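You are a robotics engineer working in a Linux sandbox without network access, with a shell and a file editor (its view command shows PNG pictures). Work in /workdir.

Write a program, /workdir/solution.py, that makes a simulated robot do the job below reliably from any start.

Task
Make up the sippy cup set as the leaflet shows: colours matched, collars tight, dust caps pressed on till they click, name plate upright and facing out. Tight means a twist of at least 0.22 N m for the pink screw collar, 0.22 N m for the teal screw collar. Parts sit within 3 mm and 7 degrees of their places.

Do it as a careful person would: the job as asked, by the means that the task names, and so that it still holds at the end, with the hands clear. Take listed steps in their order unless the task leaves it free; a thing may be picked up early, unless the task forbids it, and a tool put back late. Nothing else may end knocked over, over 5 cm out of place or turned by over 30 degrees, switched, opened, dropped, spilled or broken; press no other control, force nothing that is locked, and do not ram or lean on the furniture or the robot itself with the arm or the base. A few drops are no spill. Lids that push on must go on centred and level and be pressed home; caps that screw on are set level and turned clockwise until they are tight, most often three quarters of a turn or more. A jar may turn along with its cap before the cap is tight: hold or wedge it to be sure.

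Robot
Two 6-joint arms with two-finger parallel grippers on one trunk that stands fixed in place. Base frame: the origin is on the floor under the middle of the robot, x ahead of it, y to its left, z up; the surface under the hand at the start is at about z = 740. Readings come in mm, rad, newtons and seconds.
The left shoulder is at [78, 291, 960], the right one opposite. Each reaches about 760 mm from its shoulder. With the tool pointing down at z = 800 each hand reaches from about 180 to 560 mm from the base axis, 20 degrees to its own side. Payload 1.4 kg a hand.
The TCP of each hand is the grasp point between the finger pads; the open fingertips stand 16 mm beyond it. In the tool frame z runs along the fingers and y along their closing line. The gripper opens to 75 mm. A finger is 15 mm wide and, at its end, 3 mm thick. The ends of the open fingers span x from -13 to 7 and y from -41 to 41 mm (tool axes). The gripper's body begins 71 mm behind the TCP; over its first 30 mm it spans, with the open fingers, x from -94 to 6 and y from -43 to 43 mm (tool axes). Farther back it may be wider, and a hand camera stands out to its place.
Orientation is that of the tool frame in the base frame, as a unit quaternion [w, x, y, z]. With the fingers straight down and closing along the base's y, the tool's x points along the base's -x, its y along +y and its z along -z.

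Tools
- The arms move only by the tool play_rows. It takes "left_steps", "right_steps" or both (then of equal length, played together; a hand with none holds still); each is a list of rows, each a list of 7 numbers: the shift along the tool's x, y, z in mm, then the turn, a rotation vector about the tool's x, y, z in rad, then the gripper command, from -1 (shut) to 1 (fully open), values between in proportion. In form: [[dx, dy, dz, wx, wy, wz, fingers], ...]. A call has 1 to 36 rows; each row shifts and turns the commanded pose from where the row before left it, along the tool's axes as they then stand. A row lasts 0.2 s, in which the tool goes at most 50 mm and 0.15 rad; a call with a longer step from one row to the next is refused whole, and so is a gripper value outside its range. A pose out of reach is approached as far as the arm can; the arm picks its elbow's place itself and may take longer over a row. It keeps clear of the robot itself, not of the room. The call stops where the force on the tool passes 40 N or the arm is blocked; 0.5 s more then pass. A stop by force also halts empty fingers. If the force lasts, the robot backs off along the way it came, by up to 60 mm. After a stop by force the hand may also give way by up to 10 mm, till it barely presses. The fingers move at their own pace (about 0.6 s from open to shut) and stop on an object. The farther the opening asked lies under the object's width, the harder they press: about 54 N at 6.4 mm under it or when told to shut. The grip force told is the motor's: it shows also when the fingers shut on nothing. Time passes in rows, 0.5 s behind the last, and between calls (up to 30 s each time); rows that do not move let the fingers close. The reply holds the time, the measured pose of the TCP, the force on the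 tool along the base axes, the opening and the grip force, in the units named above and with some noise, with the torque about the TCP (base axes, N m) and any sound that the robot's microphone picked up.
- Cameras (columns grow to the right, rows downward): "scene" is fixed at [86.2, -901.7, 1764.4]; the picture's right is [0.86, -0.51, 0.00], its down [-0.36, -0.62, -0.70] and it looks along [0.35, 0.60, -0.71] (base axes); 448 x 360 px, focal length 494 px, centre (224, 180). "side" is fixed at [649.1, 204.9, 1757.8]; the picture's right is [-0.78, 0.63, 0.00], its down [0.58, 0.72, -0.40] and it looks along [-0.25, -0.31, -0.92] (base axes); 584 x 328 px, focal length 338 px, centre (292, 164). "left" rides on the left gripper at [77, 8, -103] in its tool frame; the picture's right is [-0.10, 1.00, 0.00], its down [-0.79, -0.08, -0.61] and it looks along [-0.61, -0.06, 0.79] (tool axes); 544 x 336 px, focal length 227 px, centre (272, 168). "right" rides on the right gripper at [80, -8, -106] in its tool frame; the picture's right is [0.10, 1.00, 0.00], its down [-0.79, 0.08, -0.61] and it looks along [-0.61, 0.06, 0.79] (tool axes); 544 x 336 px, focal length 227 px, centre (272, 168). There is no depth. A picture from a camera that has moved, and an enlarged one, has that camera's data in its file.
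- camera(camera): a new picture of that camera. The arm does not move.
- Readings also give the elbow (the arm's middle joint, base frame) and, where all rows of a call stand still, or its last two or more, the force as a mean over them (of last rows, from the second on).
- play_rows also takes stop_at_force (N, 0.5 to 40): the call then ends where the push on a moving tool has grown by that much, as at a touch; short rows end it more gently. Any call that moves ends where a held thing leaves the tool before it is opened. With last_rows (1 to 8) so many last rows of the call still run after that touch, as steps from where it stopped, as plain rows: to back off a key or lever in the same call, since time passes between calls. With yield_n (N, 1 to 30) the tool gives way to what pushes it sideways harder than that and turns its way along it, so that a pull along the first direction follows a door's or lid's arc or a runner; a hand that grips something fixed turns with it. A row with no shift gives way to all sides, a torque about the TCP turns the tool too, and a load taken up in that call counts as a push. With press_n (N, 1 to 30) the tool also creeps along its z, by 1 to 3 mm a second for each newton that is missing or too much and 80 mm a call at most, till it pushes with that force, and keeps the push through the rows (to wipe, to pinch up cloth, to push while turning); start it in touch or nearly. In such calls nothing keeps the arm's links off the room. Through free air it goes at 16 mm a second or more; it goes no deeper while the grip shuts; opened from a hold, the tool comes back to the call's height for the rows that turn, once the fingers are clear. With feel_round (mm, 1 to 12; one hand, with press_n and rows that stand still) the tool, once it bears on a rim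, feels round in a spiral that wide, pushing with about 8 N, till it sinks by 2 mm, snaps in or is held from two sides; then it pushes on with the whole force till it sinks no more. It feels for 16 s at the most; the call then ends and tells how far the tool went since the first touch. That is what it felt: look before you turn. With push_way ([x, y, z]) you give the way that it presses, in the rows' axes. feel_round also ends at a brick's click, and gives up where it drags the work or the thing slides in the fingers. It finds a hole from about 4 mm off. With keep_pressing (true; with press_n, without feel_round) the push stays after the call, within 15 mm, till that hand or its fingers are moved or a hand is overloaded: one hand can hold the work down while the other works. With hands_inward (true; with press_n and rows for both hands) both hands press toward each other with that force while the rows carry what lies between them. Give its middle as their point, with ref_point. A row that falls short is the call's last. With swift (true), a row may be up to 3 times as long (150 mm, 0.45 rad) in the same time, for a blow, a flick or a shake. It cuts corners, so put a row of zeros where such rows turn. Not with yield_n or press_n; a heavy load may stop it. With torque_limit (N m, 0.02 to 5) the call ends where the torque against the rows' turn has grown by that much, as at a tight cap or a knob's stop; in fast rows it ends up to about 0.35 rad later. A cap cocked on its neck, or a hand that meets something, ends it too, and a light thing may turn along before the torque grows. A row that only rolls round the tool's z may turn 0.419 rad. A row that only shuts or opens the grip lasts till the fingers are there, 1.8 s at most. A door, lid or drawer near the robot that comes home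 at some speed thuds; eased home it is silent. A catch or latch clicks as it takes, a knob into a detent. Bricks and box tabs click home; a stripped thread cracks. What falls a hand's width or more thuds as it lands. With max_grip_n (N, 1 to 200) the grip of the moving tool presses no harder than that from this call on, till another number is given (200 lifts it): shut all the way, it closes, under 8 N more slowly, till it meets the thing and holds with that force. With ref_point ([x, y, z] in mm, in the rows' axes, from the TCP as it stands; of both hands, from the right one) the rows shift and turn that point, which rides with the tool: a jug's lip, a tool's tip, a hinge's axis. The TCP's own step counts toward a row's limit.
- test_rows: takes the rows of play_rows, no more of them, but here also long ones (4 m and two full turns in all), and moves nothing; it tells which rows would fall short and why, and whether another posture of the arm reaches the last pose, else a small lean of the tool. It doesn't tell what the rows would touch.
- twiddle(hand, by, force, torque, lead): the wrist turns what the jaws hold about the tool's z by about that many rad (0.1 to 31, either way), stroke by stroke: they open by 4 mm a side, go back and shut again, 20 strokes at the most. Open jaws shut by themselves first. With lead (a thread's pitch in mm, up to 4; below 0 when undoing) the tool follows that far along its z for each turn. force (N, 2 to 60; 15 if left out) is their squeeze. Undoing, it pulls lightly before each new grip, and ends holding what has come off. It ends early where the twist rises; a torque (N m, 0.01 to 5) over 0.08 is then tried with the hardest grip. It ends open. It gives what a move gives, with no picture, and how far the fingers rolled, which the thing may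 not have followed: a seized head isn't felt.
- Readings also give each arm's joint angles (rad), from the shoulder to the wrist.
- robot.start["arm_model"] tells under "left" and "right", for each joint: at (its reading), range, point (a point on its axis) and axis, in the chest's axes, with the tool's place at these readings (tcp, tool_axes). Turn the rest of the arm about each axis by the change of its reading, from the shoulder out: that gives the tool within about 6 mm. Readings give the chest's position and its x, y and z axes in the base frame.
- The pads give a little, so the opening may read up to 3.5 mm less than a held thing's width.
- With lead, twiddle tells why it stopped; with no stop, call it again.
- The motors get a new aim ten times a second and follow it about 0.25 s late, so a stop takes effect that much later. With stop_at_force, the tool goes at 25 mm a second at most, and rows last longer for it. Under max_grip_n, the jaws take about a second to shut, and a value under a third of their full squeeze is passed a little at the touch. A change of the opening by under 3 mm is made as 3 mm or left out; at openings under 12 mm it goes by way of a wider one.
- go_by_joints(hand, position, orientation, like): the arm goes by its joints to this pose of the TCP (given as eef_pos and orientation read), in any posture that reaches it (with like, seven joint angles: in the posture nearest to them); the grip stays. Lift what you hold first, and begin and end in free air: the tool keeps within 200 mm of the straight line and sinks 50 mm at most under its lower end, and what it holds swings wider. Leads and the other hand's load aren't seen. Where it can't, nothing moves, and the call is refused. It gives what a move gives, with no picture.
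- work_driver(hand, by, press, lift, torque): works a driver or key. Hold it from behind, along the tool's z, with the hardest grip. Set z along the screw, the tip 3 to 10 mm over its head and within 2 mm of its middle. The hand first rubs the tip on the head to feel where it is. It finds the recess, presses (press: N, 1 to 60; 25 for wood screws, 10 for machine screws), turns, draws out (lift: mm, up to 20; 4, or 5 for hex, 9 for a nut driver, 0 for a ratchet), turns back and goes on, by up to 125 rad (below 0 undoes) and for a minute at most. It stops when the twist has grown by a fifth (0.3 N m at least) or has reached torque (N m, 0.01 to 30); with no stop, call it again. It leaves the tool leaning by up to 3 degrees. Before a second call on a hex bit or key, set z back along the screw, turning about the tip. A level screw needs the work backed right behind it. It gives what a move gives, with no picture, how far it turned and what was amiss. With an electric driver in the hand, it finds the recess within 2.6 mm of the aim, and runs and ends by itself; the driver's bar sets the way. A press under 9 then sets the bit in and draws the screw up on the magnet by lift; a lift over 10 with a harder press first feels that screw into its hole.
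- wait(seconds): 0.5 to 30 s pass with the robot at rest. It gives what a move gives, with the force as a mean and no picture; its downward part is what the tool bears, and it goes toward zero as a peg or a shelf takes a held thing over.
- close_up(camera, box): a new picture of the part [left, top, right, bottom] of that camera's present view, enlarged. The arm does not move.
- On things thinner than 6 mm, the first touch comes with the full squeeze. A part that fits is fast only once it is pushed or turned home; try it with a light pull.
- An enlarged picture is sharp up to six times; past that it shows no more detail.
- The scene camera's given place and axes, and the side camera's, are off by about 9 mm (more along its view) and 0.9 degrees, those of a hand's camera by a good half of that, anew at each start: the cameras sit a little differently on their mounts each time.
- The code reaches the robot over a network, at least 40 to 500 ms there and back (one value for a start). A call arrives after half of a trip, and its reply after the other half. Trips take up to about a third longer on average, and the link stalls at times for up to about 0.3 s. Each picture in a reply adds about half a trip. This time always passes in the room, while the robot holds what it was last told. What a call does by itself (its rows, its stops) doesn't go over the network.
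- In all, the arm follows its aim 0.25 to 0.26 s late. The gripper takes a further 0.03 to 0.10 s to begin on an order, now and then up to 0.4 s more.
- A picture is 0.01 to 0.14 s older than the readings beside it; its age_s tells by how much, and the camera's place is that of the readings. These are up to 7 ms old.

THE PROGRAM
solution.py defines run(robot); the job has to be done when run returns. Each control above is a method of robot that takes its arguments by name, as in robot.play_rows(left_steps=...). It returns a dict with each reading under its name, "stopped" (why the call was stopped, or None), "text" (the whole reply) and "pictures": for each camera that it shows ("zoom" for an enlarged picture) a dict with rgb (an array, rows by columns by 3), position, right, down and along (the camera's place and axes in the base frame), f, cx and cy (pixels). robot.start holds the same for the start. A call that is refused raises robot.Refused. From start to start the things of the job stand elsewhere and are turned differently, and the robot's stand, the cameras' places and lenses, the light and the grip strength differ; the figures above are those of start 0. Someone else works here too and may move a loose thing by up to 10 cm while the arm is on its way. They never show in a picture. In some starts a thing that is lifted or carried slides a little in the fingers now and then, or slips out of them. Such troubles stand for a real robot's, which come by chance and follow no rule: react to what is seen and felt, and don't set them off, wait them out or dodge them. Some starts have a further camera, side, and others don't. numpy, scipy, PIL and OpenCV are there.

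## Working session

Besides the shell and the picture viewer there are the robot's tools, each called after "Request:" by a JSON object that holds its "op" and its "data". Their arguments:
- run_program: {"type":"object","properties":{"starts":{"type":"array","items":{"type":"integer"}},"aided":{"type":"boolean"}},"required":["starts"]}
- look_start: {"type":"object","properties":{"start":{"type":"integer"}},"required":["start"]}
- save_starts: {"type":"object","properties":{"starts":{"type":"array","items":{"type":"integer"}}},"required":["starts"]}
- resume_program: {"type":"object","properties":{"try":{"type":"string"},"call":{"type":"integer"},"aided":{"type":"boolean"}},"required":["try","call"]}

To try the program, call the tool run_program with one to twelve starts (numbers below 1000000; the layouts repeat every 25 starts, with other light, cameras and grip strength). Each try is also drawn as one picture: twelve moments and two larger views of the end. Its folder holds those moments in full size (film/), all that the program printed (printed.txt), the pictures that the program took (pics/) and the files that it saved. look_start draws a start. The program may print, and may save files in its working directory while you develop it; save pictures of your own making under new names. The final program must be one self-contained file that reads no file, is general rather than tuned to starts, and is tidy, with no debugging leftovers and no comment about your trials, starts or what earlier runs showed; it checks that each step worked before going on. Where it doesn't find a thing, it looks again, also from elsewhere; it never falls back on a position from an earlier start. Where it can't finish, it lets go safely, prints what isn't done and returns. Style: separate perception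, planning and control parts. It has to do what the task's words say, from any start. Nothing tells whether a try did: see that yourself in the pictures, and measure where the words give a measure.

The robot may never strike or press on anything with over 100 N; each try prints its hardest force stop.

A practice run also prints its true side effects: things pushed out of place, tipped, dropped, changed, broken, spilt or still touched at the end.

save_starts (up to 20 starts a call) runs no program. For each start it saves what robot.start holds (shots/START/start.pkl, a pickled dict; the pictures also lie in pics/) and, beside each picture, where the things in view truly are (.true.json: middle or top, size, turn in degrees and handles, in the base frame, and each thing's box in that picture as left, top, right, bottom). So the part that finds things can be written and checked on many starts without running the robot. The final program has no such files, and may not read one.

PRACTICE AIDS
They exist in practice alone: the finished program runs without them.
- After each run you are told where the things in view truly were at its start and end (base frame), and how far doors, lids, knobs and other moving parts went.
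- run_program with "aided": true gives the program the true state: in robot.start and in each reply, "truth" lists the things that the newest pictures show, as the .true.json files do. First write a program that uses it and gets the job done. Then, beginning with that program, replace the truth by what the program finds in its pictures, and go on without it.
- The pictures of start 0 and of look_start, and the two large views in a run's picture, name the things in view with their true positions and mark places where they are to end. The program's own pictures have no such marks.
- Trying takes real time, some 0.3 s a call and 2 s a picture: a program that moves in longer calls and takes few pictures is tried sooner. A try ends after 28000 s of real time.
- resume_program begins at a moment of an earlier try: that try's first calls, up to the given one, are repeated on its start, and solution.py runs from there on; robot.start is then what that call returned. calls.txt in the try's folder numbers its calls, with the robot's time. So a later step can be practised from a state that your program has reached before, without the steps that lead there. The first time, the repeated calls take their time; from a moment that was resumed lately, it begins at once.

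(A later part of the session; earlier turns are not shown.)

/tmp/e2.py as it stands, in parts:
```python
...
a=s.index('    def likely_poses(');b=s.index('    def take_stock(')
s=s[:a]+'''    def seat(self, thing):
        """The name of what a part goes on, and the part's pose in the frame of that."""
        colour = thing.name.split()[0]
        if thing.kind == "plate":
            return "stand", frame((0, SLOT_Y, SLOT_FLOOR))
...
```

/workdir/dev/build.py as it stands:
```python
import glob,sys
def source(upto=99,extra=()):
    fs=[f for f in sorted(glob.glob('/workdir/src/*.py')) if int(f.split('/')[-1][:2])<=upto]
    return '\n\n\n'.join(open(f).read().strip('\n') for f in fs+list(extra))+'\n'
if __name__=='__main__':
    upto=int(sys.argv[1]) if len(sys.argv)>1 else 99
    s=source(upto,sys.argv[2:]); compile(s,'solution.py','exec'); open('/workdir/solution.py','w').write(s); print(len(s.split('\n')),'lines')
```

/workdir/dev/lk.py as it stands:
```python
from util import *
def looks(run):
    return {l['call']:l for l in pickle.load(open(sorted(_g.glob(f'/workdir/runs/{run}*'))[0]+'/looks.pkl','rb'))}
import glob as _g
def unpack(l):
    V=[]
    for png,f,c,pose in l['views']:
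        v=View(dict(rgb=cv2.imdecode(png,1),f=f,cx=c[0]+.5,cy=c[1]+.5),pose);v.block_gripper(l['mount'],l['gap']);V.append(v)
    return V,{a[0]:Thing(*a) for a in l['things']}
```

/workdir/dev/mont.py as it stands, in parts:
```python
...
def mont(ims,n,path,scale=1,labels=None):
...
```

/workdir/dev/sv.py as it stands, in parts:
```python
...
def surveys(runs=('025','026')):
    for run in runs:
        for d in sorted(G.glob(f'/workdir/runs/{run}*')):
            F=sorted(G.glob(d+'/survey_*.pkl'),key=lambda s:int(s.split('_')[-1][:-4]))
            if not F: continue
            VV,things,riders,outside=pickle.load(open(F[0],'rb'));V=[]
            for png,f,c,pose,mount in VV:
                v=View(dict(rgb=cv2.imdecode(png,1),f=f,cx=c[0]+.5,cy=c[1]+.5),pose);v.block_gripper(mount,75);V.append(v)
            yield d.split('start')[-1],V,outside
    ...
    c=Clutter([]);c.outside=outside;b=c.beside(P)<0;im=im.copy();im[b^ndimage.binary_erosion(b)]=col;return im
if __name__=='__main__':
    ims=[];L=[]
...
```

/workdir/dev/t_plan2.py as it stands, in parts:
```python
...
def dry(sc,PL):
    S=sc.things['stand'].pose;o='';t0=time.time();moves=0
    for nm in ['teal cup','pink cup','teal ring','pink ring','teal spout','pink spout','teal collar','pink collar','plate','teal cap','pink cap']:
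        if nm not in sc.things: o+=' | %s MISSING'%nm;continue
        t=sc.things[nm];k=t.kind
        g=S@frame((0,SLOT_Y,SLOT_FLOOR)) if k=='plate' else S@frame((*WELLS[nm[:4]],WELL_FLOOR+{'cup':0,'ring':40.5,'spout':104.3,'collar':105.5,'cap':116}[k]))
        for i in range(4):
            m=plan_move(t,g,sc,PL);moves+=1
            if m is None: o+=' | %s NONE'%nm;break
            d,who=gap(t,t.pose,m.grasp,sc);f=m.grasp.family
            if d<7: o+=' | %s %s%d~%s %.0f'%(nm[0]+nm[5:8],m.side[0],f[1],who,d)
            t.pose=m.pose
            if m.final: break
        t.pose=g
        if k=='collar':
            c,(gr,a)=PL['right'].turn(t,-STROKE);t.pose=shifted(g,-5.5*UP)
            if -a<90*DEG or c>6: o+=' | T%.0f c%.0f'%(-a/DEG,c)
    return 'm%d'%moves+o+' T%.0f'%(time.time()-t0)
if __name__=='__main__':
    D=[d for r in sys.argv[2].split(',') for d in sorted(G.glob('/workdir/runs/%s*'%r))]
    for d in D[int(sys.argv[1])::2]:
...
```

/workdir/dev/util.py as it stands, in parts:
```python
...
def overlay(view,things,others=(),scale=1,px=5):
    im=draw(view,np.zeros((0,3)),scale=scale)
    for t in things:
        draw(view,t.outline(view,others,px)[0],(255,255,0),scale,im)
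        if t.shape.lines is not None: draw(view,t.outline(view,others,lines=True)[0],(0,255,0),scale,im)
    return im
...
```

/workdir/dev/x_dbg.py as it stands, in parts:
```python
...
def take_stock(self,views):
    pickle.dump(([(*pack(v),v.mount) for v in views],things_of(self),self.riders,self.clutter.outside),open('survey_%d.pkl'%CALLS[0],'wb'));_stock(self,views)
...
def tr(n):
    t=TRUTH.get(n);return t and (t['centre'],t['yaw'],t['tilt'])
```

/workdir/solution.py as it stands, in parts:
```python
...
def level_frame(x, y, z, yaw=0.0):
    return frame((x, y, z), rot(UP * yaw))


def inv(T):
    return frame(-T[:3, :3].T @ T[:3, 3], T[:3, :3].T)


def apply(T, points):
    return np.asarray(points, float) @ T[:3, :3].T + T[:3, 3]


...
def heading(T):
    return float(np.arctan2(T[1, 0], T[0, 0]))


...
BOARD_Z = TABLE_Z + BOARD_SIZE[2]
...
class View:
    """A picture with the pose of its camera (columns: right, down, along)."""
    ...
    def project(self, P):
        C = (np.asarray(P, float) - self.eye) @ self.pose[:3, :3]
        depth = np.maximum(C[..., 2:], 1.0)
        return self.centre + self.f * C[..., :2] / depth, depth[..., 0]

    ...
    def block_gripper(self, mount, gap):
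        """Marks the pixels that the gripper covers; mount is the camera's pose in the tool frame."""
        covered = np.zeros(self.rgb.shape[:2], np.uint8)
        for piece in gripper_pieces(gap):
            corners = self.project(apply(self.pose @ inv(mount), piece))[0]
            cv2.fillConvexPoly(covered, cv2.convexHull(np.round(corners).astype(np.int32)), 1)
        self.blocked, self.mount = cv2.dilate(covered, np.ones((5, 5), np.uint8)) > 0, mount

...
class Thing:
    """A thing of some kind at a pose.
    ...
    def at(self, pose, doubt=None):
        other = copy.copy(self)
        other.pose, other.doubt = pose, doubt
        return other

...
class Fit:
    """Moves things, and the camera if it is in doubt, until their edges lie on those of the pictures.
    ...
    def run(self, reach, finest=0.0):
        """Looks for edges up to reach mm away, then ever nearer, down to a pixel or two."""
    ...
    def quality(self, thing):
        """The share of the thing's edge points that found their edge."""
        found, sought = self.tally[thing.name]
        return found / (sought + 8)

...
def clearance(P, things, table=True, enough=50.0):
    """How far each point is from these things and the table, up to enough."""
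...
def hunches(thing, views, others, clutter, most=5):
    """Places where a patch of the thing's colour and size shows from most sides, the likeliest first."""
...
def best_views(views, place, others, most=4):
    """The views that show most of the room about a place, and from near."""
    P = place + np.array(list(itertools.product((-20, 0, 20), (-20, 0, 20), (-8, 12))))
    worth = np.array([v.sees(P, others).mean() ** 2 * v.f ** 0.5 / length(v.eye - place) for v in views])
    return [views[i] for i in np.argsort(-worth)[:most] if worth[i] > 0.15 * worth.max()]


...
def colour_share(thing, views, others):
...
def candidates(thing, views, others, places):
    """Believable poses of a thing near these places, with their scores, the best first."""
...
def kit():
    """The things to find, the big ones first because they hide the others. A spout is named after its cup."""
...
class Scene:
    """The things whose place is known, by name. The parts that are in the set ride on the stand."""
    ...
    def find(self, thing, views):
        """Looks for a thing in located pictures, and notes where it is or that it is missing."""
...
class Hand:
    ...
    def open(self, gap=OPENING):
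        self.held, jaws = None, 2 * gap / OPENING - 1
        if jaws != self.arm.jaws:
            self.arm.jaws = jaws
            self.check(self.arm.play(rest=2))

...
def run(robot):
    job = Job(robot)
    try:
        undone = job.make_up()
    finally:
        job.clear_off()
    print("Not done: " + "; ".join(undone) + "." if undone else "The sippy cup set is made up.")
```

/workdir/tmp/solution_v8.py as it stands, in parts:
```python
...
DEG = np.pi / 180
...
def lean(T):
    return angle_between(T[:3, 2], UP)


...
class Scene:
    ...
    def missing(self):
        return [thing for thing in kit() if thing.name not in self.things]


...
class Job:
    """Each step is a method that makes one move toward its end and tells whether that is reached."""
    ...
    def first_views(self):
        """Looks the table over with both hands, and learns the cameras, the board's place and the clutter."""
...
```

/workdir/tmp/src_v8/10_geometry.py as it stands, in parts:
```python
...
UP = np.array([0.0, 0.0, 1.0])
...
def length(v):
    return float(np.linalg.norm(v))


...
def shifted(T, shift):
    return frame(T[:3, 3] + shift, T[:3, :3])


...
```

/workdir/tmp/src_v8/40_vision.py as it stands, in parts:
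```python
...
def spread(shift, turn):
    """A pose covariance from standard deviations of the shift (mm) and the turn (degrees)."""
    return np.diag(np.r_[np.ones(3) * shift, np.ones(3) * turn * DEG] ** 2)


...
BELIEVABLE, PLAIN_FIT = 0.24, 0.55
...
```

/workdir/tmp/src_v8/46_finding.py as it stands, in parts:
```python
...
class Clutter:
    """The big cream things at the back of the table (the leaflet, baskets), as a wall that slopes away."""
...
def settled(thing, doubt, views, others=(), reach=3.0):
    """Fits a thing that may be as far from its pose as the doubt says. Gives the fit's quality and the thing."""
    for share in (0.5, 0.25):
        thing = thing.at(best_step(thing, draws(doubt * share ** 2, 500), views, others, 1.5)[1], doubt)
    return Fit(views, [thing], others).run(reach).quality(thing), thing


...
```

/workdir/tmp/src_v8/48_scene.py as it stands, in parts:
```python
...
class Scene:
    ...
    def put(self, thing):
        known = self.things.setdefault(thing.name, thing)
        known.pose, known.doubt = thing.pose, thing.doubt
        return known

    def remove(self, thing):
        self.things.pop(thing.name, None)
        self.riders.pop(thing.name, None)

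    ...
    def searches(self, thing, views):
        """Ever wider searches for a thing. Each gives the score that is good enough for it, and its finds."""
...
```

View /workdir/tmp/a.png

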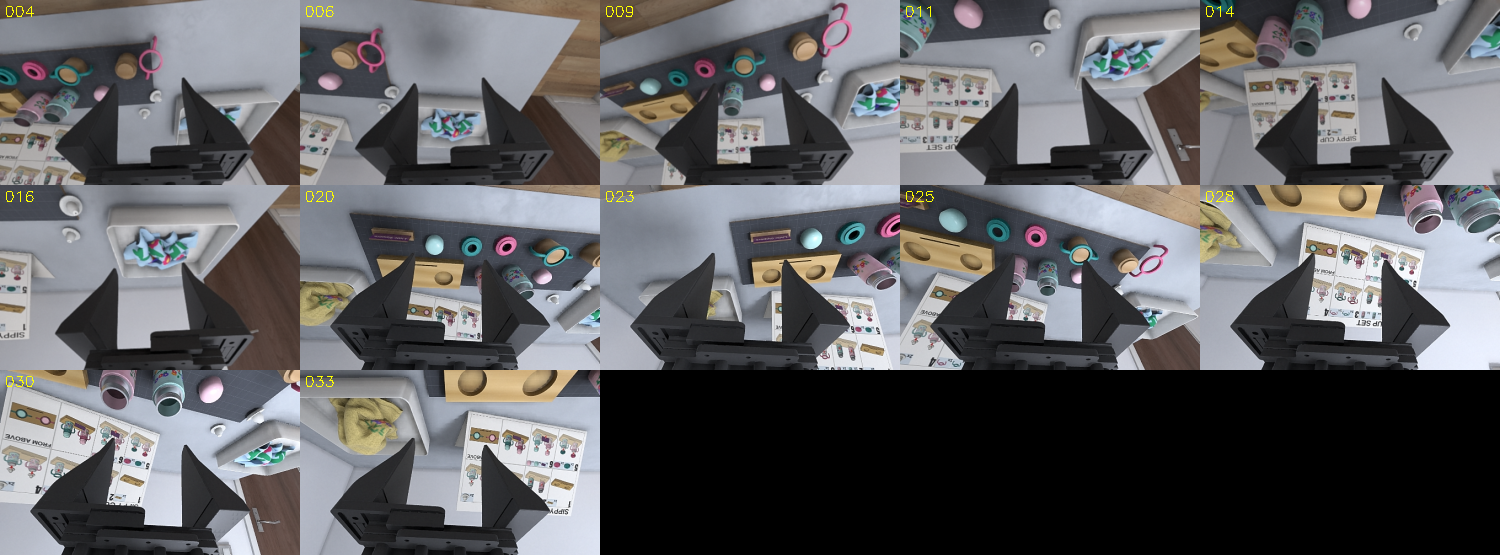

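```bash
cd /workdir
cat > dev/x_6.py <<'EOF'
def main(robot):
    job=Job(robot);job.scene.take_stock(job.first_views());print([t.name for t in job.scene.missing()])
    r=job.scene.things.get('pink ring');print(r and (r.middle,lean(r.pose)/DEG),tr('pink handle ring'))
EOF
python3 dev/build.py 99 dev/x_dbg.py dev/x_6.py
```

```text
2689 lines
```

Request:
{"op": "run_program", "data": {"starts": [163,188,213], "aided": true}}

```text
start 163: the program ran to its end; ended at 51 s after 26 calls; force stops 0; side effects: none; picture: runs/029_start163/film.png
truly, at the start (base frame, mm): bamboo gift stand middle [486.0, -315.0, 762.0], turned -90.0 degrees; pink sippy cup middle [476.0, -116.0, 804.0], turned 82.0 degrees; pink handle ring middle [358.0, 252.0, 770.0], turned 163.0 degrees; drinking spout middle [591.0, 213.0, 758.0], turned -155.0 degrees; teal sippy cup middle [466.0, -24.0, 804.0], turned -107.0 degrees; teal handle ring middle [373.0, 39.0, 779.0], turned -90.0 degrees; drinking spout middle [502.0, 265.0, 764.0], turned -84.0 degrees; name plate middle [365.0, -385.0, 772.0], turned -90.0 degrees; pink screw collar middle [373.0, -80.0, 759.0], turned 90.0 degrees; pink dust cap middle [471.0, 85.0, 766.0], turned 171.0 degrees; teal screw collar middle [383.0, -175.0, 759.0], turned 91.0 degrees; teal dust cap middle [385.0, -278.0, 766.0], turned -48.0 degrees; wooden block middle [373.0, 187.0, 776.0], turned -90.0 degrees; wooden block middle [373.0, 39.0, 776.0], turned -90.0 degrees; black kit board middle [435.0, -115.0, 751.0], turned -90.0 degrees
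truly, at the end (base frame, mm): bamboo gift stand middle [486.0, -315.0, 762.0], turned -90.0 degrees; pink sippy cup middle [476.0, -116.0, 804.0], turned 82.0 degrees; pink handle ring middle [358.0, 252.0, 770.0], turned 163.0 degrees; drinking spout middle [591.0, 213.0, 758.0], turned -155.0 degrees; teal sippy cup middle [466.0, -24.0, 804.0], turned -107.0 degrees; teal handle ring middle [373.0, 39.0, 779.0], turned -90.0 degrees; drinking spout middle [502.0, 265.0, 764.0], turned -84.0 degrees; name plate middle [365.0, -385.0, 772.0], turned -90.0 degrees; pink screw collar middle [373.0, -80.0, 759.0], turned 90.0 degrees; pink dust cap middle [471.0, 85.0, 766.0], turned 171.0 degrees; teal screw collar middle [383.0, -175.0, 759.0], turned 91.0 degrees; teal dust cap middle [385.0, -278.0, 766.0], turned -48.0 degrees; wooden block middle [373.0, 187.0, 776.0], turned -90.0 degrees; yellow t-shirt middle [621.0, -681.0, 778.0], its own corners (two of the hem, then the upper outer ends) [[525.0, -713.0, 747.0], [617.0, -716.0, 745.0], [690.0, -753.0, 748.0], [587.0, -585.0, 745.0]], the middle of its top edge [716.0, -640.0, 755.0], 23% lying open; t-shirt basket middle [623.0, -670.0, 775.0], turned -90.0 degrees; black kit board middle [435.0, -115.0, 751.0], turned -90.0 degrees
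[]
(array([350.4, 247.9, 776.4]), 5.229331235858469) ([358.0, 252.0, 770.0], 163.0, 6)

start 188: the program ran to its end; ended at 44 s after 26 calls; force stops 0; side effects: none; picture: runs/029_start188/film.png
truly, at the start (base frame, mm): bamboo gift stand middle [486.0, -315.0, 762.0], turned -90.0 degrees; pink sippy cup middle [476.0, -116.0, 804.0], turned 81.0 degrees; pink handle ring middle [358.0, 252.0, 770.0], turned 163.0 degrees; drinking spout middle [591.0, 213.0, 758.0], turned -155.0 degrees; teal sippy cup middle [466.0, -24.0, 804.0], turned -107.0 degrees; teal handle ring middle [373.0, 39.0, 779.0], turned -90.0 degrees; drinking spout middle [502.0, 265.0, 764.0], turned -84.0 degrees; name plate middle [365.0, -385.0, 772.0], turned -90.0 degrees; pink screw collar middle [373.0, -80.0, 759.0], turned 90.0 degrees; pink dust cap middle [471.0, 85.0, 766.0], turned 170.0 degrees; teal screw collar middle [383.0, -175.0, 759.0], turned 91.0 degrees; teal dust cap middle [385.0, -278.0, 766.0], turned -48.0 degrees; wooden block middle [373.0, 187.0, 776.0], turned -90.0 degrees; wooden block middle [373.0, 39.0, 776.0], turned -90.0 degrees; black kit board middle [435.0, -115.0, 751.0], turned -90.0 degrees
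truly, at the end (base frame, mm): bamboo gift stand middle [486.0, -315.0, 762.0], turned -90.0 degrees; pink sippy cup middle [476.0, -116.0, 804.0], turned 81.0 degrees; pink handle ring middle [358.0, 252.0, 770.0], turned 163.0 degrees; drinking spout middle [591.0, 213.0, 758.0], turned -155.0 degrees; teal sippy cup middle [466.0, -24.0, 804.0], turned -107.0 degrees; teal handle ring middle [373.0, 39.0, 779.0], turned -90.0 degrees; drinking spout middle [502.0, 265.0, 764.0], turned -84.0 degrees; name plate middle [365.0, -385.0, 772.0], turned -90.0 degrees; pink screw collar middle [373.0, -80.0, 759.0], turned 90.0 degrees; pink dust cap middle [471.0, 85.0, 766.0], turned 170.0 degrees; teal screw collar middle [383.0, -175.0, 759.0], turned 91.0 degrees; teal dust cap middle [385.0, -278.0, 766.0], turned -48.0 degrees; wooden block middle [373.0, 187.0, 776.0], turned -90.0 degrees; yellow t-shirt middle [621.0, -681.0, 778.0], its own corners (two of the hem, then the upper outer ends) [[525.0, -713.0, 747.0], [617.0, -716.0, 745.0], [690.0, -753.0, 748.0], [587.0, -586.0, 745.0]], the middle of its top edge [716.0, -641.0, 755.0], 23% lying open; t-shirt basket middle [623.0, -670.0, 775.0], turned -90.0 degrees; black kit board middle [435.0, -115.0, 751.0], turned -90.0 degrees
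[]
(array([342.9, 243.1, 772.6]), 5.744457772760274) ([358.0, 252.0, 770.0], 163.0, 6)

start 213: the program ran to its end; ended at 44 s after 26 calls; force stops 0; side effects: none; picture: runs/029_start213/film.png
truly, at the start (base frame, mm): bamboo gift stand middle [486.0, -315.0, 762.0], turned -90.0 degrees; pink sippy cup middle [476.0, -116.0, 804.0], turned 82.0 degrees; pink handle ring middle [358.0, 252.0, 770.0], turned 163.0 degrees; drinking spout middle [591.0, 213.0, 758.0], turned -155.0 degrees; teal sippy cup middle [466.0, -24.0, 804.0], turned -107.0 degrees; teal handle ring middle [373.0, 39.0, 779.0], turned -90.0 degrees; drinking spout middle [502.0, 265.0, 764.0], turned -84.0 degrees; name plate middle [365.0, -385.0, 772.0], turned -90.0 degrees; pink screw collar middle [373.0, -80.0, 759.0], turned 90.0 degrees; pink dust cap middle [471.0, 85.0, 766.0], turned 171.0 degrees; teal screw collar middle [383.0, -175.0, 759.0], turned 91.0 degrees; teal dust cap middle [385.0, -278.0, 766.0], turned -48.0 degrees; wooden block middle [373.0, 39.0, 776.0], turned -90.0 degrees; wooden block middle [373.0, 187.0, 776.0], turned -90.0 degrees; black kit board middle [435.0, -115.0, 751.0], turned -90.0 degrees
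truly, at the end (base frame, mm): bamboo gift stand middle [486.0, -315.0, 762.0], turned -90.0 degrees; pink sippy cup middle [476.0, -116.0, 804.0], turned 82.0 degrees; pink handle ring middle [358.0, 252.0, 770.0], turned 163.0 degrees; drinking spout middle [591.0, 213.0, 758.0], turned -155.0 degrees; teal sippy cup middle [466.0, -24.0, 804.0], turned -107.0 degrees; teal handle ring middle [373.0, 39.0, 779.0], turned -90.0 degrees; drinking spout middle [502.0, 265.0, 764.0], turned -84.0 degrees; name plate middle [365.0, -385.0, 772.0], turned -90.0 degrees; pink screw collar middle [373.0, -80.0, 759.0], turned 90.0 degrees; pink dust cap middle [471.0, 85.0, 766.0], turned 171.0 degrees; teal screw collar middle [383.0, -175.0, 759.0], turned 91.0 degrees; teal dust cap middle [385.0, -278.0, 766.0], turned -48.0 degrees; wooden block middle [373.0, 187.0, 776.0], turned -90.0 degrees; yellow t-shirt middle [621.0, -681.0, 778.0], its own corners (two of the hem, then the upper outer ends) [[525.0, -713.0, 747.0], [617.0, -716.0, 745.0], [690.0, -753.0, 748.0], [587.0, -585.0, 745.0]], the middle of its top edge [716.0, -640.0, 755.0], 23% lying open; t-shirt basket middle [623.0, -670.0, 775.0], turned -90.0 degrees; black kit board middle [435.0, -115.0, 751.0], turned -90.0 degrees
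[]
(array([341.1, 245.7, 775.9]), 5.657787449054711) ([358.0, 252.0, 770.0], 163.0, 6)
```

```bash
cd /workdir; cp tmp/solution_v8.py solution.py; cat > dev/t_r1.py <<'EOF'
from sv import *
def load(d,k=0):
    f=sorted(G.glob(d+'/survey_*.pkl'),key=lambda s:int(s.split('_')[-1][:-4]))[k];VV,things,riders,out=pickle.load(open(f,'rb'));V=[]
    for png,f,c,pose,mount in VV:
        v=View(dict(rgb=cv2.imdecode(png,1),f=f,cx=c[0]+.5,cy=c[1]+.5),pose);v.block_gripper(mount,75);V.append(v)
    sc=Scene();sc.things={a[0]:Thing(*a) for a in things};sc.riders=riders;sc.clutter.outside=out
    return sc,V
if __name__=='__main__':
  ims=[]
  for n in ('029_start163','029_start188','029_start213','026_start138'):
    sc,V=load('/workdir/runs/'+n);B=sc.things['board'].pose;W=level_frame(435,-115,BOARD_Z,-np.pi/2)@inv(B)
    for t in kit():
        if t.name=='pink ring':
            others=sc.others(t);H=hunches(t,V,others,sc.clutter);print(n,'hunches',apply(W,H).round().tolist())
            C=candidates(t,V,others,H)
            for s,c in C[:4]: print('   %.2f'%s,apply(W,c.middle),round(lean(c.pose)/DEG),round(heading(W@c.pose)/DEG))
            c=C[0][1];near=best_views(V,c.middle,others)
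            print('   q',Fit(near,[c.at(c.pose)if 0 else c],others).run(2).quality(c),'col',colour_share(c,near,others),'hover',clearance(c.skin,others).min(),[V.index(v) for v in near])
            for v in near:
                im=overlay(v,[c],others,3);u=(v.project(c.middle)[0]*3).astype(int);im=np.pad(im,((150,150),(150,150),(0,0)));ims.append(im[u[1]:u[1]+300,u[0]:u[0]+300])
            ims+=[np.zeros((300,300,3),'u1')]*(4-len(near))
            break
        sc.find(t,V)
    print('   blocks',[apply(W,t.middle) for t in sc.others() if t.kind=='block'])
  mont(ims,4,'/workdir/tmp/a.png')
EOF
dev/py t_r1.py
```

```text
029_start163 hunches [[374.0, -81.0, 770.0], [360.0, 243.0, 770.0]]
   0.30 [355.81 251.01 776.39] 5 164
   0.17 [358.47 257.4  777.25] 22 -15
   0.15 [372.57 -79.56 779.82] 179 3
   0.11 [367.61 226.84 767.73] 58 -171
   q 0.4522373288134578 col 0.67361206 hover 6.638133930299887 [0, 2, 1, 8]
   blocks [array([372.34, 186.83, 776.02]), array([372.59,  38.63, 776.01])]
029_start188 hunches [[375.0, -80.0, 770.0], [363.0, 250.0, 770.0]]
   0.68 [357.87 253.12 772.58] 6 163
   0.32 [358.86 254.78 772.12] 13 -13
   0.19 [369.86 -82.29 778.63] 172 165
   0.10 [361.9  282.48 764.52] 57 -2
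   q 0.6825074217864726 col 0.67479193 hover 2.6194333167832156 [0, 2, 1, 8]
   blocks [array([372.72, 187.21, 776.01]), array([372.62,  38.82, 776.  ])]
029_start213 hunches [[375.0, -79.0, 770.0], [357.0, 245.0, 770.0]]
   0.33 [356.08 250.74 775.9 ] 6 163
   0.29 [361.4  258.01 774.25] 21 -20
   0.18 [369.76 -81.56 777.85] 172 163
   0.08 [367.89 231.62 776.8 ] 170 126
   q 0.45759109675055315 col 0.6789851 hover 5.959977192678707 [0, 2, 1, 8]
   blocks [array([372.49, 187.07, 776.02]), array([372.3 ,  38.91, 776.01])]
026_start138 hunches [[369.0, -80.0, 770.0], [369.0, 250.0, 770.0]]
   0.57 [358.36 253.57 772.08] 5 163
   0.23 [363.94 258.77 771.54] 19 -17
   0.14 [373.69 -80.   781.52] 176 -10
   0.09 [360.82 280.8  765.35] 59 3
   q 0.5701175495680847 col 0.6529823 hover 2.388579752492774 [0, 2, 1, 8]
   blocks [array([373.  , 187.19, 776.01]), array([ 482.26, -384.7 ,  768.14])]
```

View /workdir/tmp/a.png

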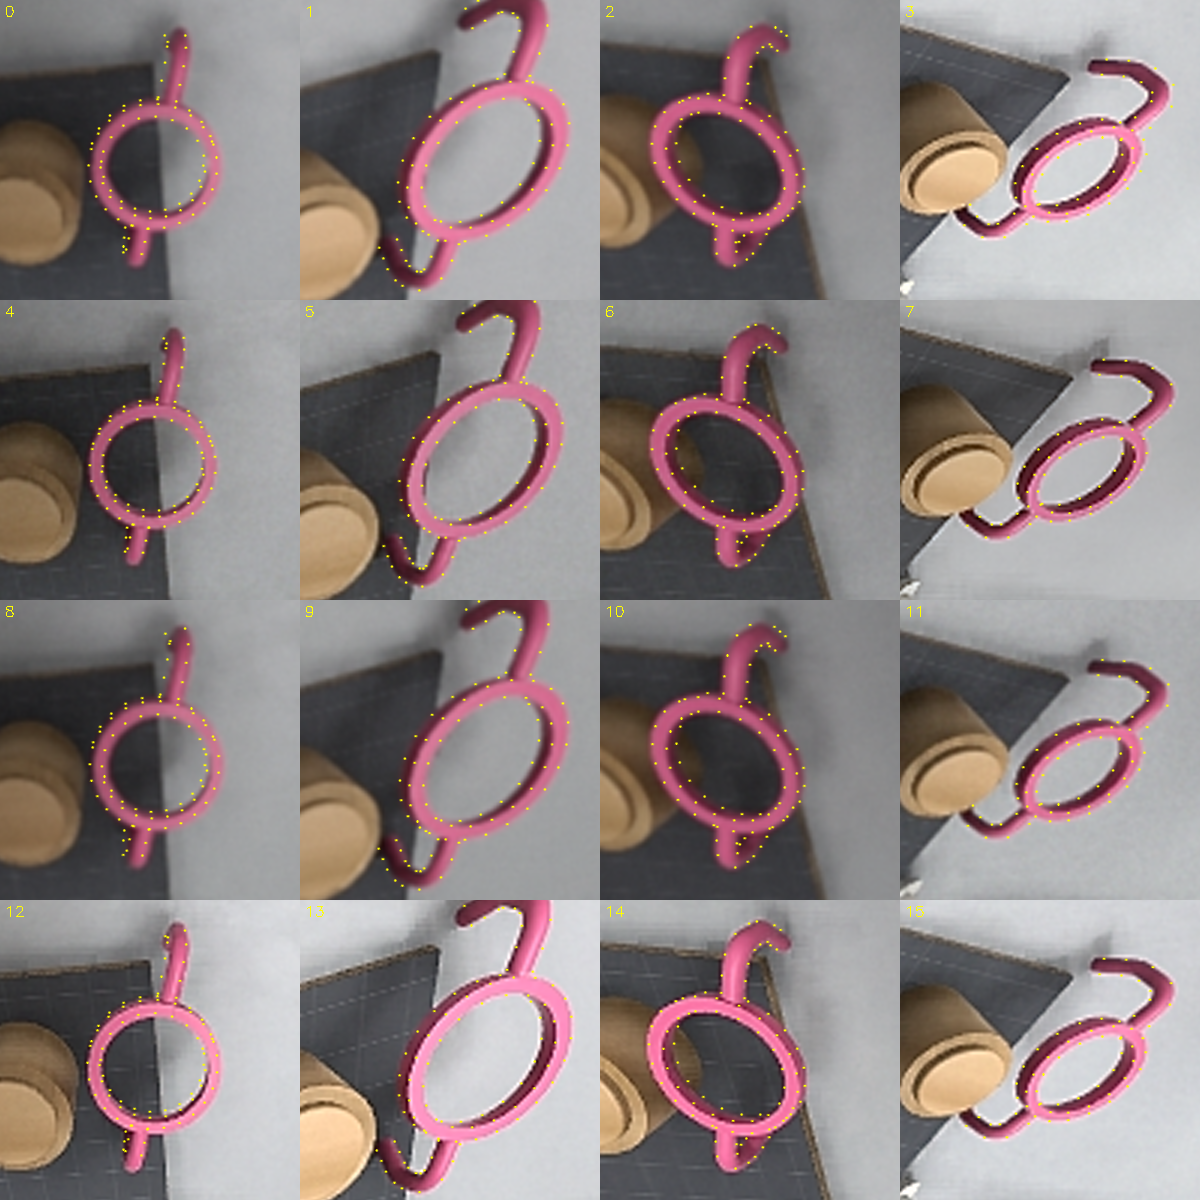

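```bash
cd /workdir; cat dev/lib0.py; cat > dev/t_r2.py <<'EOF'
from t_r1 import *
NAMES={'stand':'bamboo gift stand','plate':'name plate','cup':'%s sippy cup','ring':'%s handle ring','collar':'%s screw collar','cap':'%s dust cap','spout':'drinking spout','block':'wooden block'}
def truths(n):
    T={}
    for f in G.glob('/workdir/shots/%d/pics/*.true.json'%(n%25)):
        j=json.load(open(f));j=j['things'] if isinstance(j,dict) else j
        for t in j: T[(t['name'],round(t['centre'][1]/5))]=t
    return list(T.values())
def find(self,thing,views):
    best=BELIEVABLE,None
    for enough,finds in self.searches(thing,views):
        best=max([best,*finds],key=lambda f:f[0])
        if best[0]>enough: break
    SC[thing.name]=best[0]
    if best[1]: self.put(best[1])
    else: self.remove(thing)
Scene.find=find
if __name__=='__main__':
  D=[d for r in sys.argv[2].split(',') for d in sorted(G.glob('/workdir/runs/%s*'%r)) if G.glob(d+'/survey_*')]
  for d in D[int(sys.argv[1])::2]:
    n=int(d.split('start')[-1]);sc,V=load(d);SC={};t0=time.time();sc.clutter=Clutter(V);sc.take_stock(V);T=truths(n)
    b=[t for t in T if t['name']=='black kit board'][0];W=level_frame(*b['centre'][:2],BOARD_Z,b['yaw']*DEG)@inv(sc.things['board'].pose);o=''
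    for k in kit():
        t=sc.things.get(k.name);nm=NAMES[k.kind];nm=nm%k.name.split()[0] if '%' in nm else nm
        if t is None: o+=' | %s MISSING'%k.name;continue
        e=min([length(apply(W,t.middle)-x['centre']) for x in T if x['name']==nm],default=-1)
        if e>4.5 or SC[k.name]<0.4: o+=' | %s e%.0f s%.2f'%(k.name,e,SC[k.name])
    print(n,'T%.0f'%(time.time()-t0),o,flush=True)
EOF
(dev/py t_r2.py 0 025,026,027,029 > tmp/f0.txt 2>&1 &) ; timeout 570 dev/py t_r2.py 1 025,026,027,029 > tmp/f1.txt 2>&1; sleep 5; cat tmp/f0.txt tmp/f1.txt
```

```text
import json,pickle,glob,numpy as np,cv2
def truth(s):
    T={}
    for f in glob.glob(f'/workdir/shots/{s}/pics/*.true.json'):
        for t in json.load(open(f))['things']:
            T[(t['name'],tuple(t.get('centre',t.get('top',()))))]=t
    return sorted(T.values(),key=lambda t:t['name'])
def start(s): return pickle.load(open(f'/workdir/shots/{s}/start.pkl','rb'))
127 T28  | teal cup e1 s0.27 | teal cap e7 s0.43
Traceback (most recent call last):
  File "/workdir/dev/t_r2.py", line 22, in <module>
    b=[t for t in T if t['name']=='black kit board'][0];W=level_frame(*b['centre'][:2],BOARD_Z,b['yaw']*DEG)@inv(sc.things['board'].pose);o=''
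      ~~~~~~~~~~~~~~~~~~~~~~~~~~~~~~~~~~~~~~~~~~~~~~^^^
IndexError: list index out of range
128 T29  | teal cup e1 s0.31 | pink cup e1 s0.39
130 T30  | teal cup e0 s0.38
132 T30  | block 2 e0 s0.39 | teal cup e1 s0.26
134 T28  | block 2 e0 s0.35 | teal cup e1 s0.37
136 T25  | teal ring e3 s0.39
139 T28  | teal cap e5 s0.43 | plate e0 s0.39
140 T28  | teal cup e1 s0.38
142 T28 
144 T28 
146 T27  | block 2 e0 s0.28 | teal cup e1 s0.37
148 T26  | teal cup e1 s0.29 | pink spout e5 s0.36
151 T27  | block 2 e4 s0.30 | teal cup e1 s0.29
152 T27  | block 2 e1 s0.37 | teal cup e1 s0.29
Traceback (most recent call last):
  File "/workdir/dev/t_r2.py", line 22, in <module>
    b=[t for t in T if t['name']=='black kit board'][0];W=level_frame(*b['centre'][:2],BOARD_Z,b['yaw']*DEG)@inv(sc.things['board'].pose);o=''
      ~~~~~~~~~~~~~~~~~~~~~~~~~~~~~~~~~~~~~~~~~~~~~~^^^
IndexError: list index out of range
```

```bash
cd /workdir; python3 - <<'EOF'
p='/workdir/dev/t_r2.py';s=open(p).read()
s=s.replace("""b=[t for t in T if t['name']=='black kit board'][0];W=level_frame(*b['centre'][:2],BOARD_Z,b['yaw']*DEG)@inv(sc.things['board'].pose);o=''""",
"""b=[t for t in T if t['name']=='black kit board'];k='board' if b else 'stand';b=(b or [t for t in T if 'gift stand' in t['name']])[0];W=level_frame(*b['centre'][:2],BOARD_Z,b['yaw']*DEG)@inv(sc.things[k].pose);o=''""")
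s=s.replace("""    for k in kit():
        t=sc.things.get""","""    if len(sys.argv)>3: o+=' '+' '.join('%.2f'%SC[k.name] for k in kit())
    for k in kit():
        t=sc.things.get""")
open(p,'w').write(s)
EOF
(dev/py t_r2.py 0 025,026,027,029 1 > tmp/f0.txt 2>&1 &) ; dev/py t_r2.py 1 025,026,027,029 1 > tmp/f1.txt 2>&1; sleep 5; sort tmp/f0.txt tmp/f1.txt > tmp/f_base.txt; sed 's/ 0\./ ./g' tmp/f_base.txt
```

```text
127 T29  .64 .60 .41 .27 .45 .64 .65 .50 .62 .43 .73 .61 .56 .45 | teal cup e1 s0.27 | teal cap e7 s0.43
128 T28  .67 .58 .44 .31 .39 .55 .65 .52 .57 .60 .72 .56 .44 .41 | teal cup e1 s0.31 | pink cup e1 s0.39
129 T29  .74 .65 .46 .42 .46 .69 .73 .60 .57 .56 .73 .61 .59 .53 | block 2 e150 s0.46 | pink ring e5 s0.73 | teal spout e5 s0.61 | pink spout e5 s0.59
130 T29  .73 .64 .46 .38 .44 .66 .54 .57 .56 .64 .76 .60 .53 .47 | teal cup e0 s0.38
131 T29  .67 .56 .36 .38 .46 .54 .63 .28 .35 .49 .62 .56 .54 .48 | block 2 e1 s0.36 | teal cup e0 s0.38 | teal collar e10 s0.28 | pink collar e7 s0.35
132 T28  .70 .61 .39 .26 .53 .65 .76 .59 .59 .65 .73 .62 .55 .59 | block 2 e0 s0.39 | teal cup e1 s0.26
133 T28  .68 .59 .60 .29 .44 .39 .71 .55 .62 .77 .66 .57 .57 .45 | teal cup e1 s0.29 | teal ring e3 s0.39
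134 T27  .61 .64 .35 .37 .45 .69 .76 .58 .59 .71 .72 .64 .58 .55 | block 2 e0 s0.35 | teal cup e1 s0.37
135 T26  .69 .58 .42 .27 .46 .62 .68 .54 .53 .71 .60 .53 .50 .56 | teal cup e1 s0.27
136 T25  .74 .60 .62 .48 .43 .39 .75 .59 .59 .62 .61 .63 .54 .52 | teal ring e3 s0.39
137 T28  .74 .60 .47 .34 .50 .68 .74 .58 .58 .55 .63 .72 .54 .53 | teal cup e1 s0.34
138 T25  .76 .52 .31 .40 .45 .38 .57 .62 .53 .78 .67 .57 .51 .64 | block 2 e438 s0.31 | teal ring e3 s0.38
139 T27  .57 .61 .44 .40 .45 .54 .77 .45 .52 .43 .63 .62 .57 .39 | teal cap e5 s0.43 | plate e0 s0.39
140 T26  .79 .62 .58 .38 .46 .45 .48 .69 .64 .68 .72 .61 .57 .43 | teal cup e1 s0.38
141 T25  .73 .56 .42 .34 .47 .66 .69 .55 .52 .59 .57 .61 .58 .52 | teal cup e0 s0.34
142 T25  .79 .55 .43 .41 .48 .69 .74 .55 .51 .65 .74 .60 .58 .55
143 T26  .64 .58 .41 .32 .42 .61 .71 .54 .48 .65 .72 .52 .51 .41 | teal cup e1 s0.32
144 T25  .69 .55 .40 .45 .46 .65 .57 .49 .57 .58 .66 .57 .53 .49
145 T25  .62 .63 .46 .37 .40 .69 .72 .57 .55 .53 .71 .59 .55 .46 | teal cup e0 s0.37 | pink cup e0 s0.40
146 T25  .51 .49 .28 .37 .45 .52 .41 .41 .51 .46 .62 .51 .41 .49 | block 2 e0 s0.28 | teal cup e1 s0.37
147 T24  .68 .53 .30 .30 .35 .55 .61 .44 .46 .63 .70 .54 .50 .48 | block 2 e5 s0.30 | teal cup e0 s0.30 | pink cup e1 s0.35
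148 T24  .68 .51 .42 .29 .48 .63 .47 .59 .59 .70 .68 .43 .36 .58 | teal cup e1 s0.29 | pink spout e5 s0.36
149 T25  .57 .49 .25 .26 .29 .34 .52 .46 .30 .40 .71 .57 .47 .39 | block 2 e6 s0.25 | teal cup e1 s0.26 | pink cup e1 s0.29 | teal ring e4 s0.34 | pink collar e7 s0.30 | teal cap e1 s0.40 | plate e0 s0.39
150 T25  .76 .59 .40 .37 .49 .60 .72 .55 .55 .76 .64 .61 .49 .56 | block 2 e1 s0.40 | teal cup e1 s0.37
151 T23  .61 .58 .30 .29 .44 .63 .48 .51 .60 .53 .70 .55 .47 .44 | block 2 e4 s0.30 | teal cup e1 s0.29
152 T25  .70 .64 .37 .29 .48 .70 .72 .52 .66 .50 .71 .62 .56 .53 | block 2 e1 s0.37 | teal cup e1 s0.29
153 T25  .72 .60 .45 .38 .42 .68 .76 .56 .67 .61 .72 .63 .48 .43 | teal cup e1 s0.38
154 T25  .65 .59 .42 .29 .39 .56 .64 .53 .50 .54 .64 .55 .51 .41 | block 2 e150 s0.42 | teal cup e2 s0.29 | pink cup e3 s0.39 | teal ring e5 s0.56 | pink ring e5 s0.64 | teal spout e5 s0.55
155 T24  .60 .64 .47 .38 .36 .63 .49 .49 .48 .54 .72 .58 .53 .44 | teal cup e1 s0.38 | pink cup e2 s0.36
156 T26  .70 .45 .30 .37 .45 .37 .49 .39 .40 .51 .62 .48 .47 .51 | block 2 e436 s0.30 | teal cup e1 s0.37 | teal ring e3 s0.37 | teal collar e6 s0.39
157 T24  .65 .61 .40 .27 .47 .64 .73 .53 .56 .66 .76 .62 .56 .56 | block 2 e1 s0.40 | teal cup e1 s0.27
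158 T24  .74 .61 .38 .34 .49 .68 .72 .62 .68 .77 .72 .61 .60 .54 | block 2 e0 s0.38 | teal cup e1 s0.34
159 T28  .59 .57 .61 .40 .43 .43 .69 .57 .56 .69 .68 .57 .56 .48 | teal cup e1 s0.40
160 T24  .73 .50 .36 .27 .39 .33 .60 .53 .53 .65 .55 .58 .51 .53 | block 2 e4 s0.36 | teal cup e0 s0.27 | pink cup e1 s0.39 | teal ring e3 s0.33
161 T23  .77 .60 .40 .51 .43 .65 .66 .56 .57 .62 .60 .55 .46 .49 | block 2 e1 s0.40
163 T23  .75 .45 .38 .35 .41 .58 .30 .55 .50 .73 .70 .54 .50 .59 | block 2 e1 s0.38 | teal cup e0 s0.35 | pink ring e7 s0.30
164 T25  .68 .65 .48 .42 .51 .65 .75 .51 .60 .57 .64 .62 .57 .49
188 T22  .78 .61 .41 .40 .48 .63 .68 .61 .50 .74 .72 .59 .57 .62 | teal cup e0 s0.40
```

```bash
cd /workdir; cat > dev/t_r3.py <<'EOF'
from t_r1 import *
_j=judge
for n in ['025_start127','025_start132','025_start135','026_start149','027_start160','027_start157','027_start161','026_start147']:
    sc,V=load('/workdir/runs/'+n);sc.clutter=Clutter(V);o=n[-3:]
    for t in kit()[:5]:
        others=sc.others(t)
        if t.kind=='cup':
            C=candidates(t,V,others,hunches(t,V,others,sc.clutter));s,c=C[0];near=best_views(V,c.middle,others)
            o+=' | %s s%.2f q%.2f col%.2f'%(t.name,s,Fit(near,[c],others).run(2).quality(c),colour_share(c,near,others))
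            o+=' false '+' '.join('%.2f(q%.2f c%.2f)'%(s2,Fit(near,[c2],others).run(2).quality(c2),colour_share(c2,best_views(V,c2.middle,others),others)) for s2,c2 in [x for x in C if length(x[1].middle-c.middle)>40][:1])
        sc.find(t,V)
    print(o,flush=True)
EOF
dev/py t_r3.py
```

```text
127 | teal cup s0.27 q0.42 col0.39 false 0.14(q0.26 c0.41) | pink cup s0.45 q0.45 col0.65 false 0.14(q0.18 c0.66)
132 | teal cup s0.26 q0.44 col0.36 false 0.14(q0.11 c0.26) | pink cup s0.53 q0.54 col0.70 false 0.06(q0.08 c0.40)
135 | teal cup s0.27 q0.42 col0.38 false 0.07(q0.12 c0.39) | pink cup s0.46 q0.49 col0.64 false 0.05(q0.17 c0.22)
149 | teal cup s0.26 q0.37 col0.42 false 0.08(q0.13 c0.29) | pink cup s0.29 q0.32 col0.64 false 0.14(q0.18 c0.60)
160 | teal cup s0.27 q0.40 col0.38 false 0.07(q0.06 c0.34) | pink cup s0.39 q0.40 col0.63 false 0.17(q0.15 c0.49)
157 | teal cup s0.27 q0.43 col0.38 false 0.16(q0.21 c0.29) | pink cup s0.47 q0.51 col0.70 false 0.04(q0.17 c0.19)
161 | teal cup s0.51 q0.51 col0.61 false 0.13(q0.20 c0.49) | pink cup s0.43 q0.44 col0.68 false 0.15(q0.38 c0.27)
147 | teal cup s0.30 q0.38 col0.48 false 0.09(q0.14 c0.40) | pink cup s0.35 q0.39 col0.70 false 0.07(q0.22 c0.27)
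```

```bash
cd /workdir; cat > dev/t_r4.py <<'EOF'
from t_r2 import *
for n,name in [('025_start131','teal collar'),('025_start131','pink collar'),('026_start149','pink collar'),('025_start127','teal cap'),('027_start156','teal collar'),('029_start163','pink ring'),('029_start213','pink ring')]:
    sc,V=load('/workdir/runs/'+n);sc.clutter=Clutter(V);T=truths(int(n[-3:]));b=[t for t in T if t['name']=='black kit board'][0];W=level_frame(*b['centre'][:2],BOARD_Z,b['yaw']*DEG)@inv(sc.things['board'].pose)
    import t_r2;t_r2.SC={}
    for t in kit():
        sc.find(t,V)
        if t.name==name: break
    c=sc.things[name];others=sc.others(c);near=best_views(V,c.middle,others);tt=[x for x in T if x['name']==NAMES[c.kind]%name.split()[0]][0]
    gap=clearance(c.skin,others).min()
    print(n,name,'err',apply(W,c.middle)-tt['centre'],'lean %.0f/%s gap %.1f q%.2f'%(lean(c.pose)/DEG,tt['tilt'],gap,Fit(near,[c],others).run(2).quality(c)),[V.index(v) for v in near])
    for sp in (2,4):
        q,d=settled(c.at(shifted(c.pose,-gap*UP)),spread(sp,sp),near,others,2);print('     dropped q%.2f'%q,apply(W,d.middle)-tt['centre'],'gap %.1f'%clearance(d.skin,others).min(),'lean %.0f'%(lean(d.pose)/DEG))
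    c2=c.at(shifted(c.pose,apply(inv(W),tt['centre'])-c.middle));q,d=settled(c2,spread(2,4),near,others,2);print('     truth q%.2f'%q,apply(W,d.middle)-tt['centre'])
EOF
dev/py t_r4.py
```

```text
025_start131 teal collar err [-3.99 -3.2   8.2 ] lean 1/0 gap 7.1 q0.39 [8, 0, 2, 6]
     dropped q0.45 [-0.75 -0.58  2.25] gap 1.2 lean 1
     dropped q0.30 [-3.01 -1.81  6.33] gap 5.1 lean 2
     truth q0.46 [-0.78 -0.37  1.99]
025_start131 pink collar err [-2.39 -2.84  5.68] lean 2/0 gap 4.4 q0.40 [2, 8, 0, 6]
     dropped q0.38 [-2.46 -2.28  5.87] gap 4.9 lean 1
     dropped q0.38 [-2.22 -2.59  5.46] gap 4.3 lean 2
     truth q0.39 [-0.6  -0.54  2.34]
026_start149 pink collar err [-2.67  1.91  6.72] lean 1/0 gap 5.7 q0.41 [2, 8, 0, 6]
     dropped q0.41 [-2.24  1.87  5.6 ] gap 3.8 lean 3
     dropped q0.38 [-2.98  1.93  7.26] gap 6.2 lean 1
     truth q0.37 [-1.6   1.16  4.75]
025_start127 teal cap err [-3.71  1.95  5.39] lean 8/0 gap 2.5 q0.42 [6, 8, 7, 2]
     dropped q0.40 [-3.66  2.03  5.34] gap 2.7 lean 7
     dropped q0.41 [-3.85  1.8   5.66] gap 3.2 lean 7
     truth q0.51 [-1.32 -0.34  1.3 ]
027_start156 teal collar err [-2.68 -2.28  5.19] lean 2/0 gap 3.9 q0.42 [8, 0, 6, 7]
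     dropped q0.44 [-1.84 -0.83  3.67] gap 2.8 lean 1
     dropped q0.40 [-3.02 -2.66  5.6 ] gap 4.4 lean 2
     truth q0.41 [-1.35 -0.46  3.01]
029_start163 pink ring err [-2.19 -0.99  6.39] lean 5/6 gap 6.6 q0.45 [0, 2, 1, 8]
     dropped q0.49 [-0.6   0.85  3.06] gap 3.3 lean 5
     dropped q0.44 [-2.05 -0.46  6.04] gap 5.9 lean 5
     truth q0.51 [-0.31  1.16  2.67]
029_start213 pink ring err [-1.92 -1.26  5.9 ] lean 6/6 gap 6.0 q0.46 [0, 2, 1, 8]
     dropped q0.48 [-0.85  0.62  3.41] gap 3.7 lean 5
     dropped q0.42 [-1.57 -0.13  5.21] gap 5.4 lean 5
     truth q0.51 [-0.25  1.28  2.67]
```

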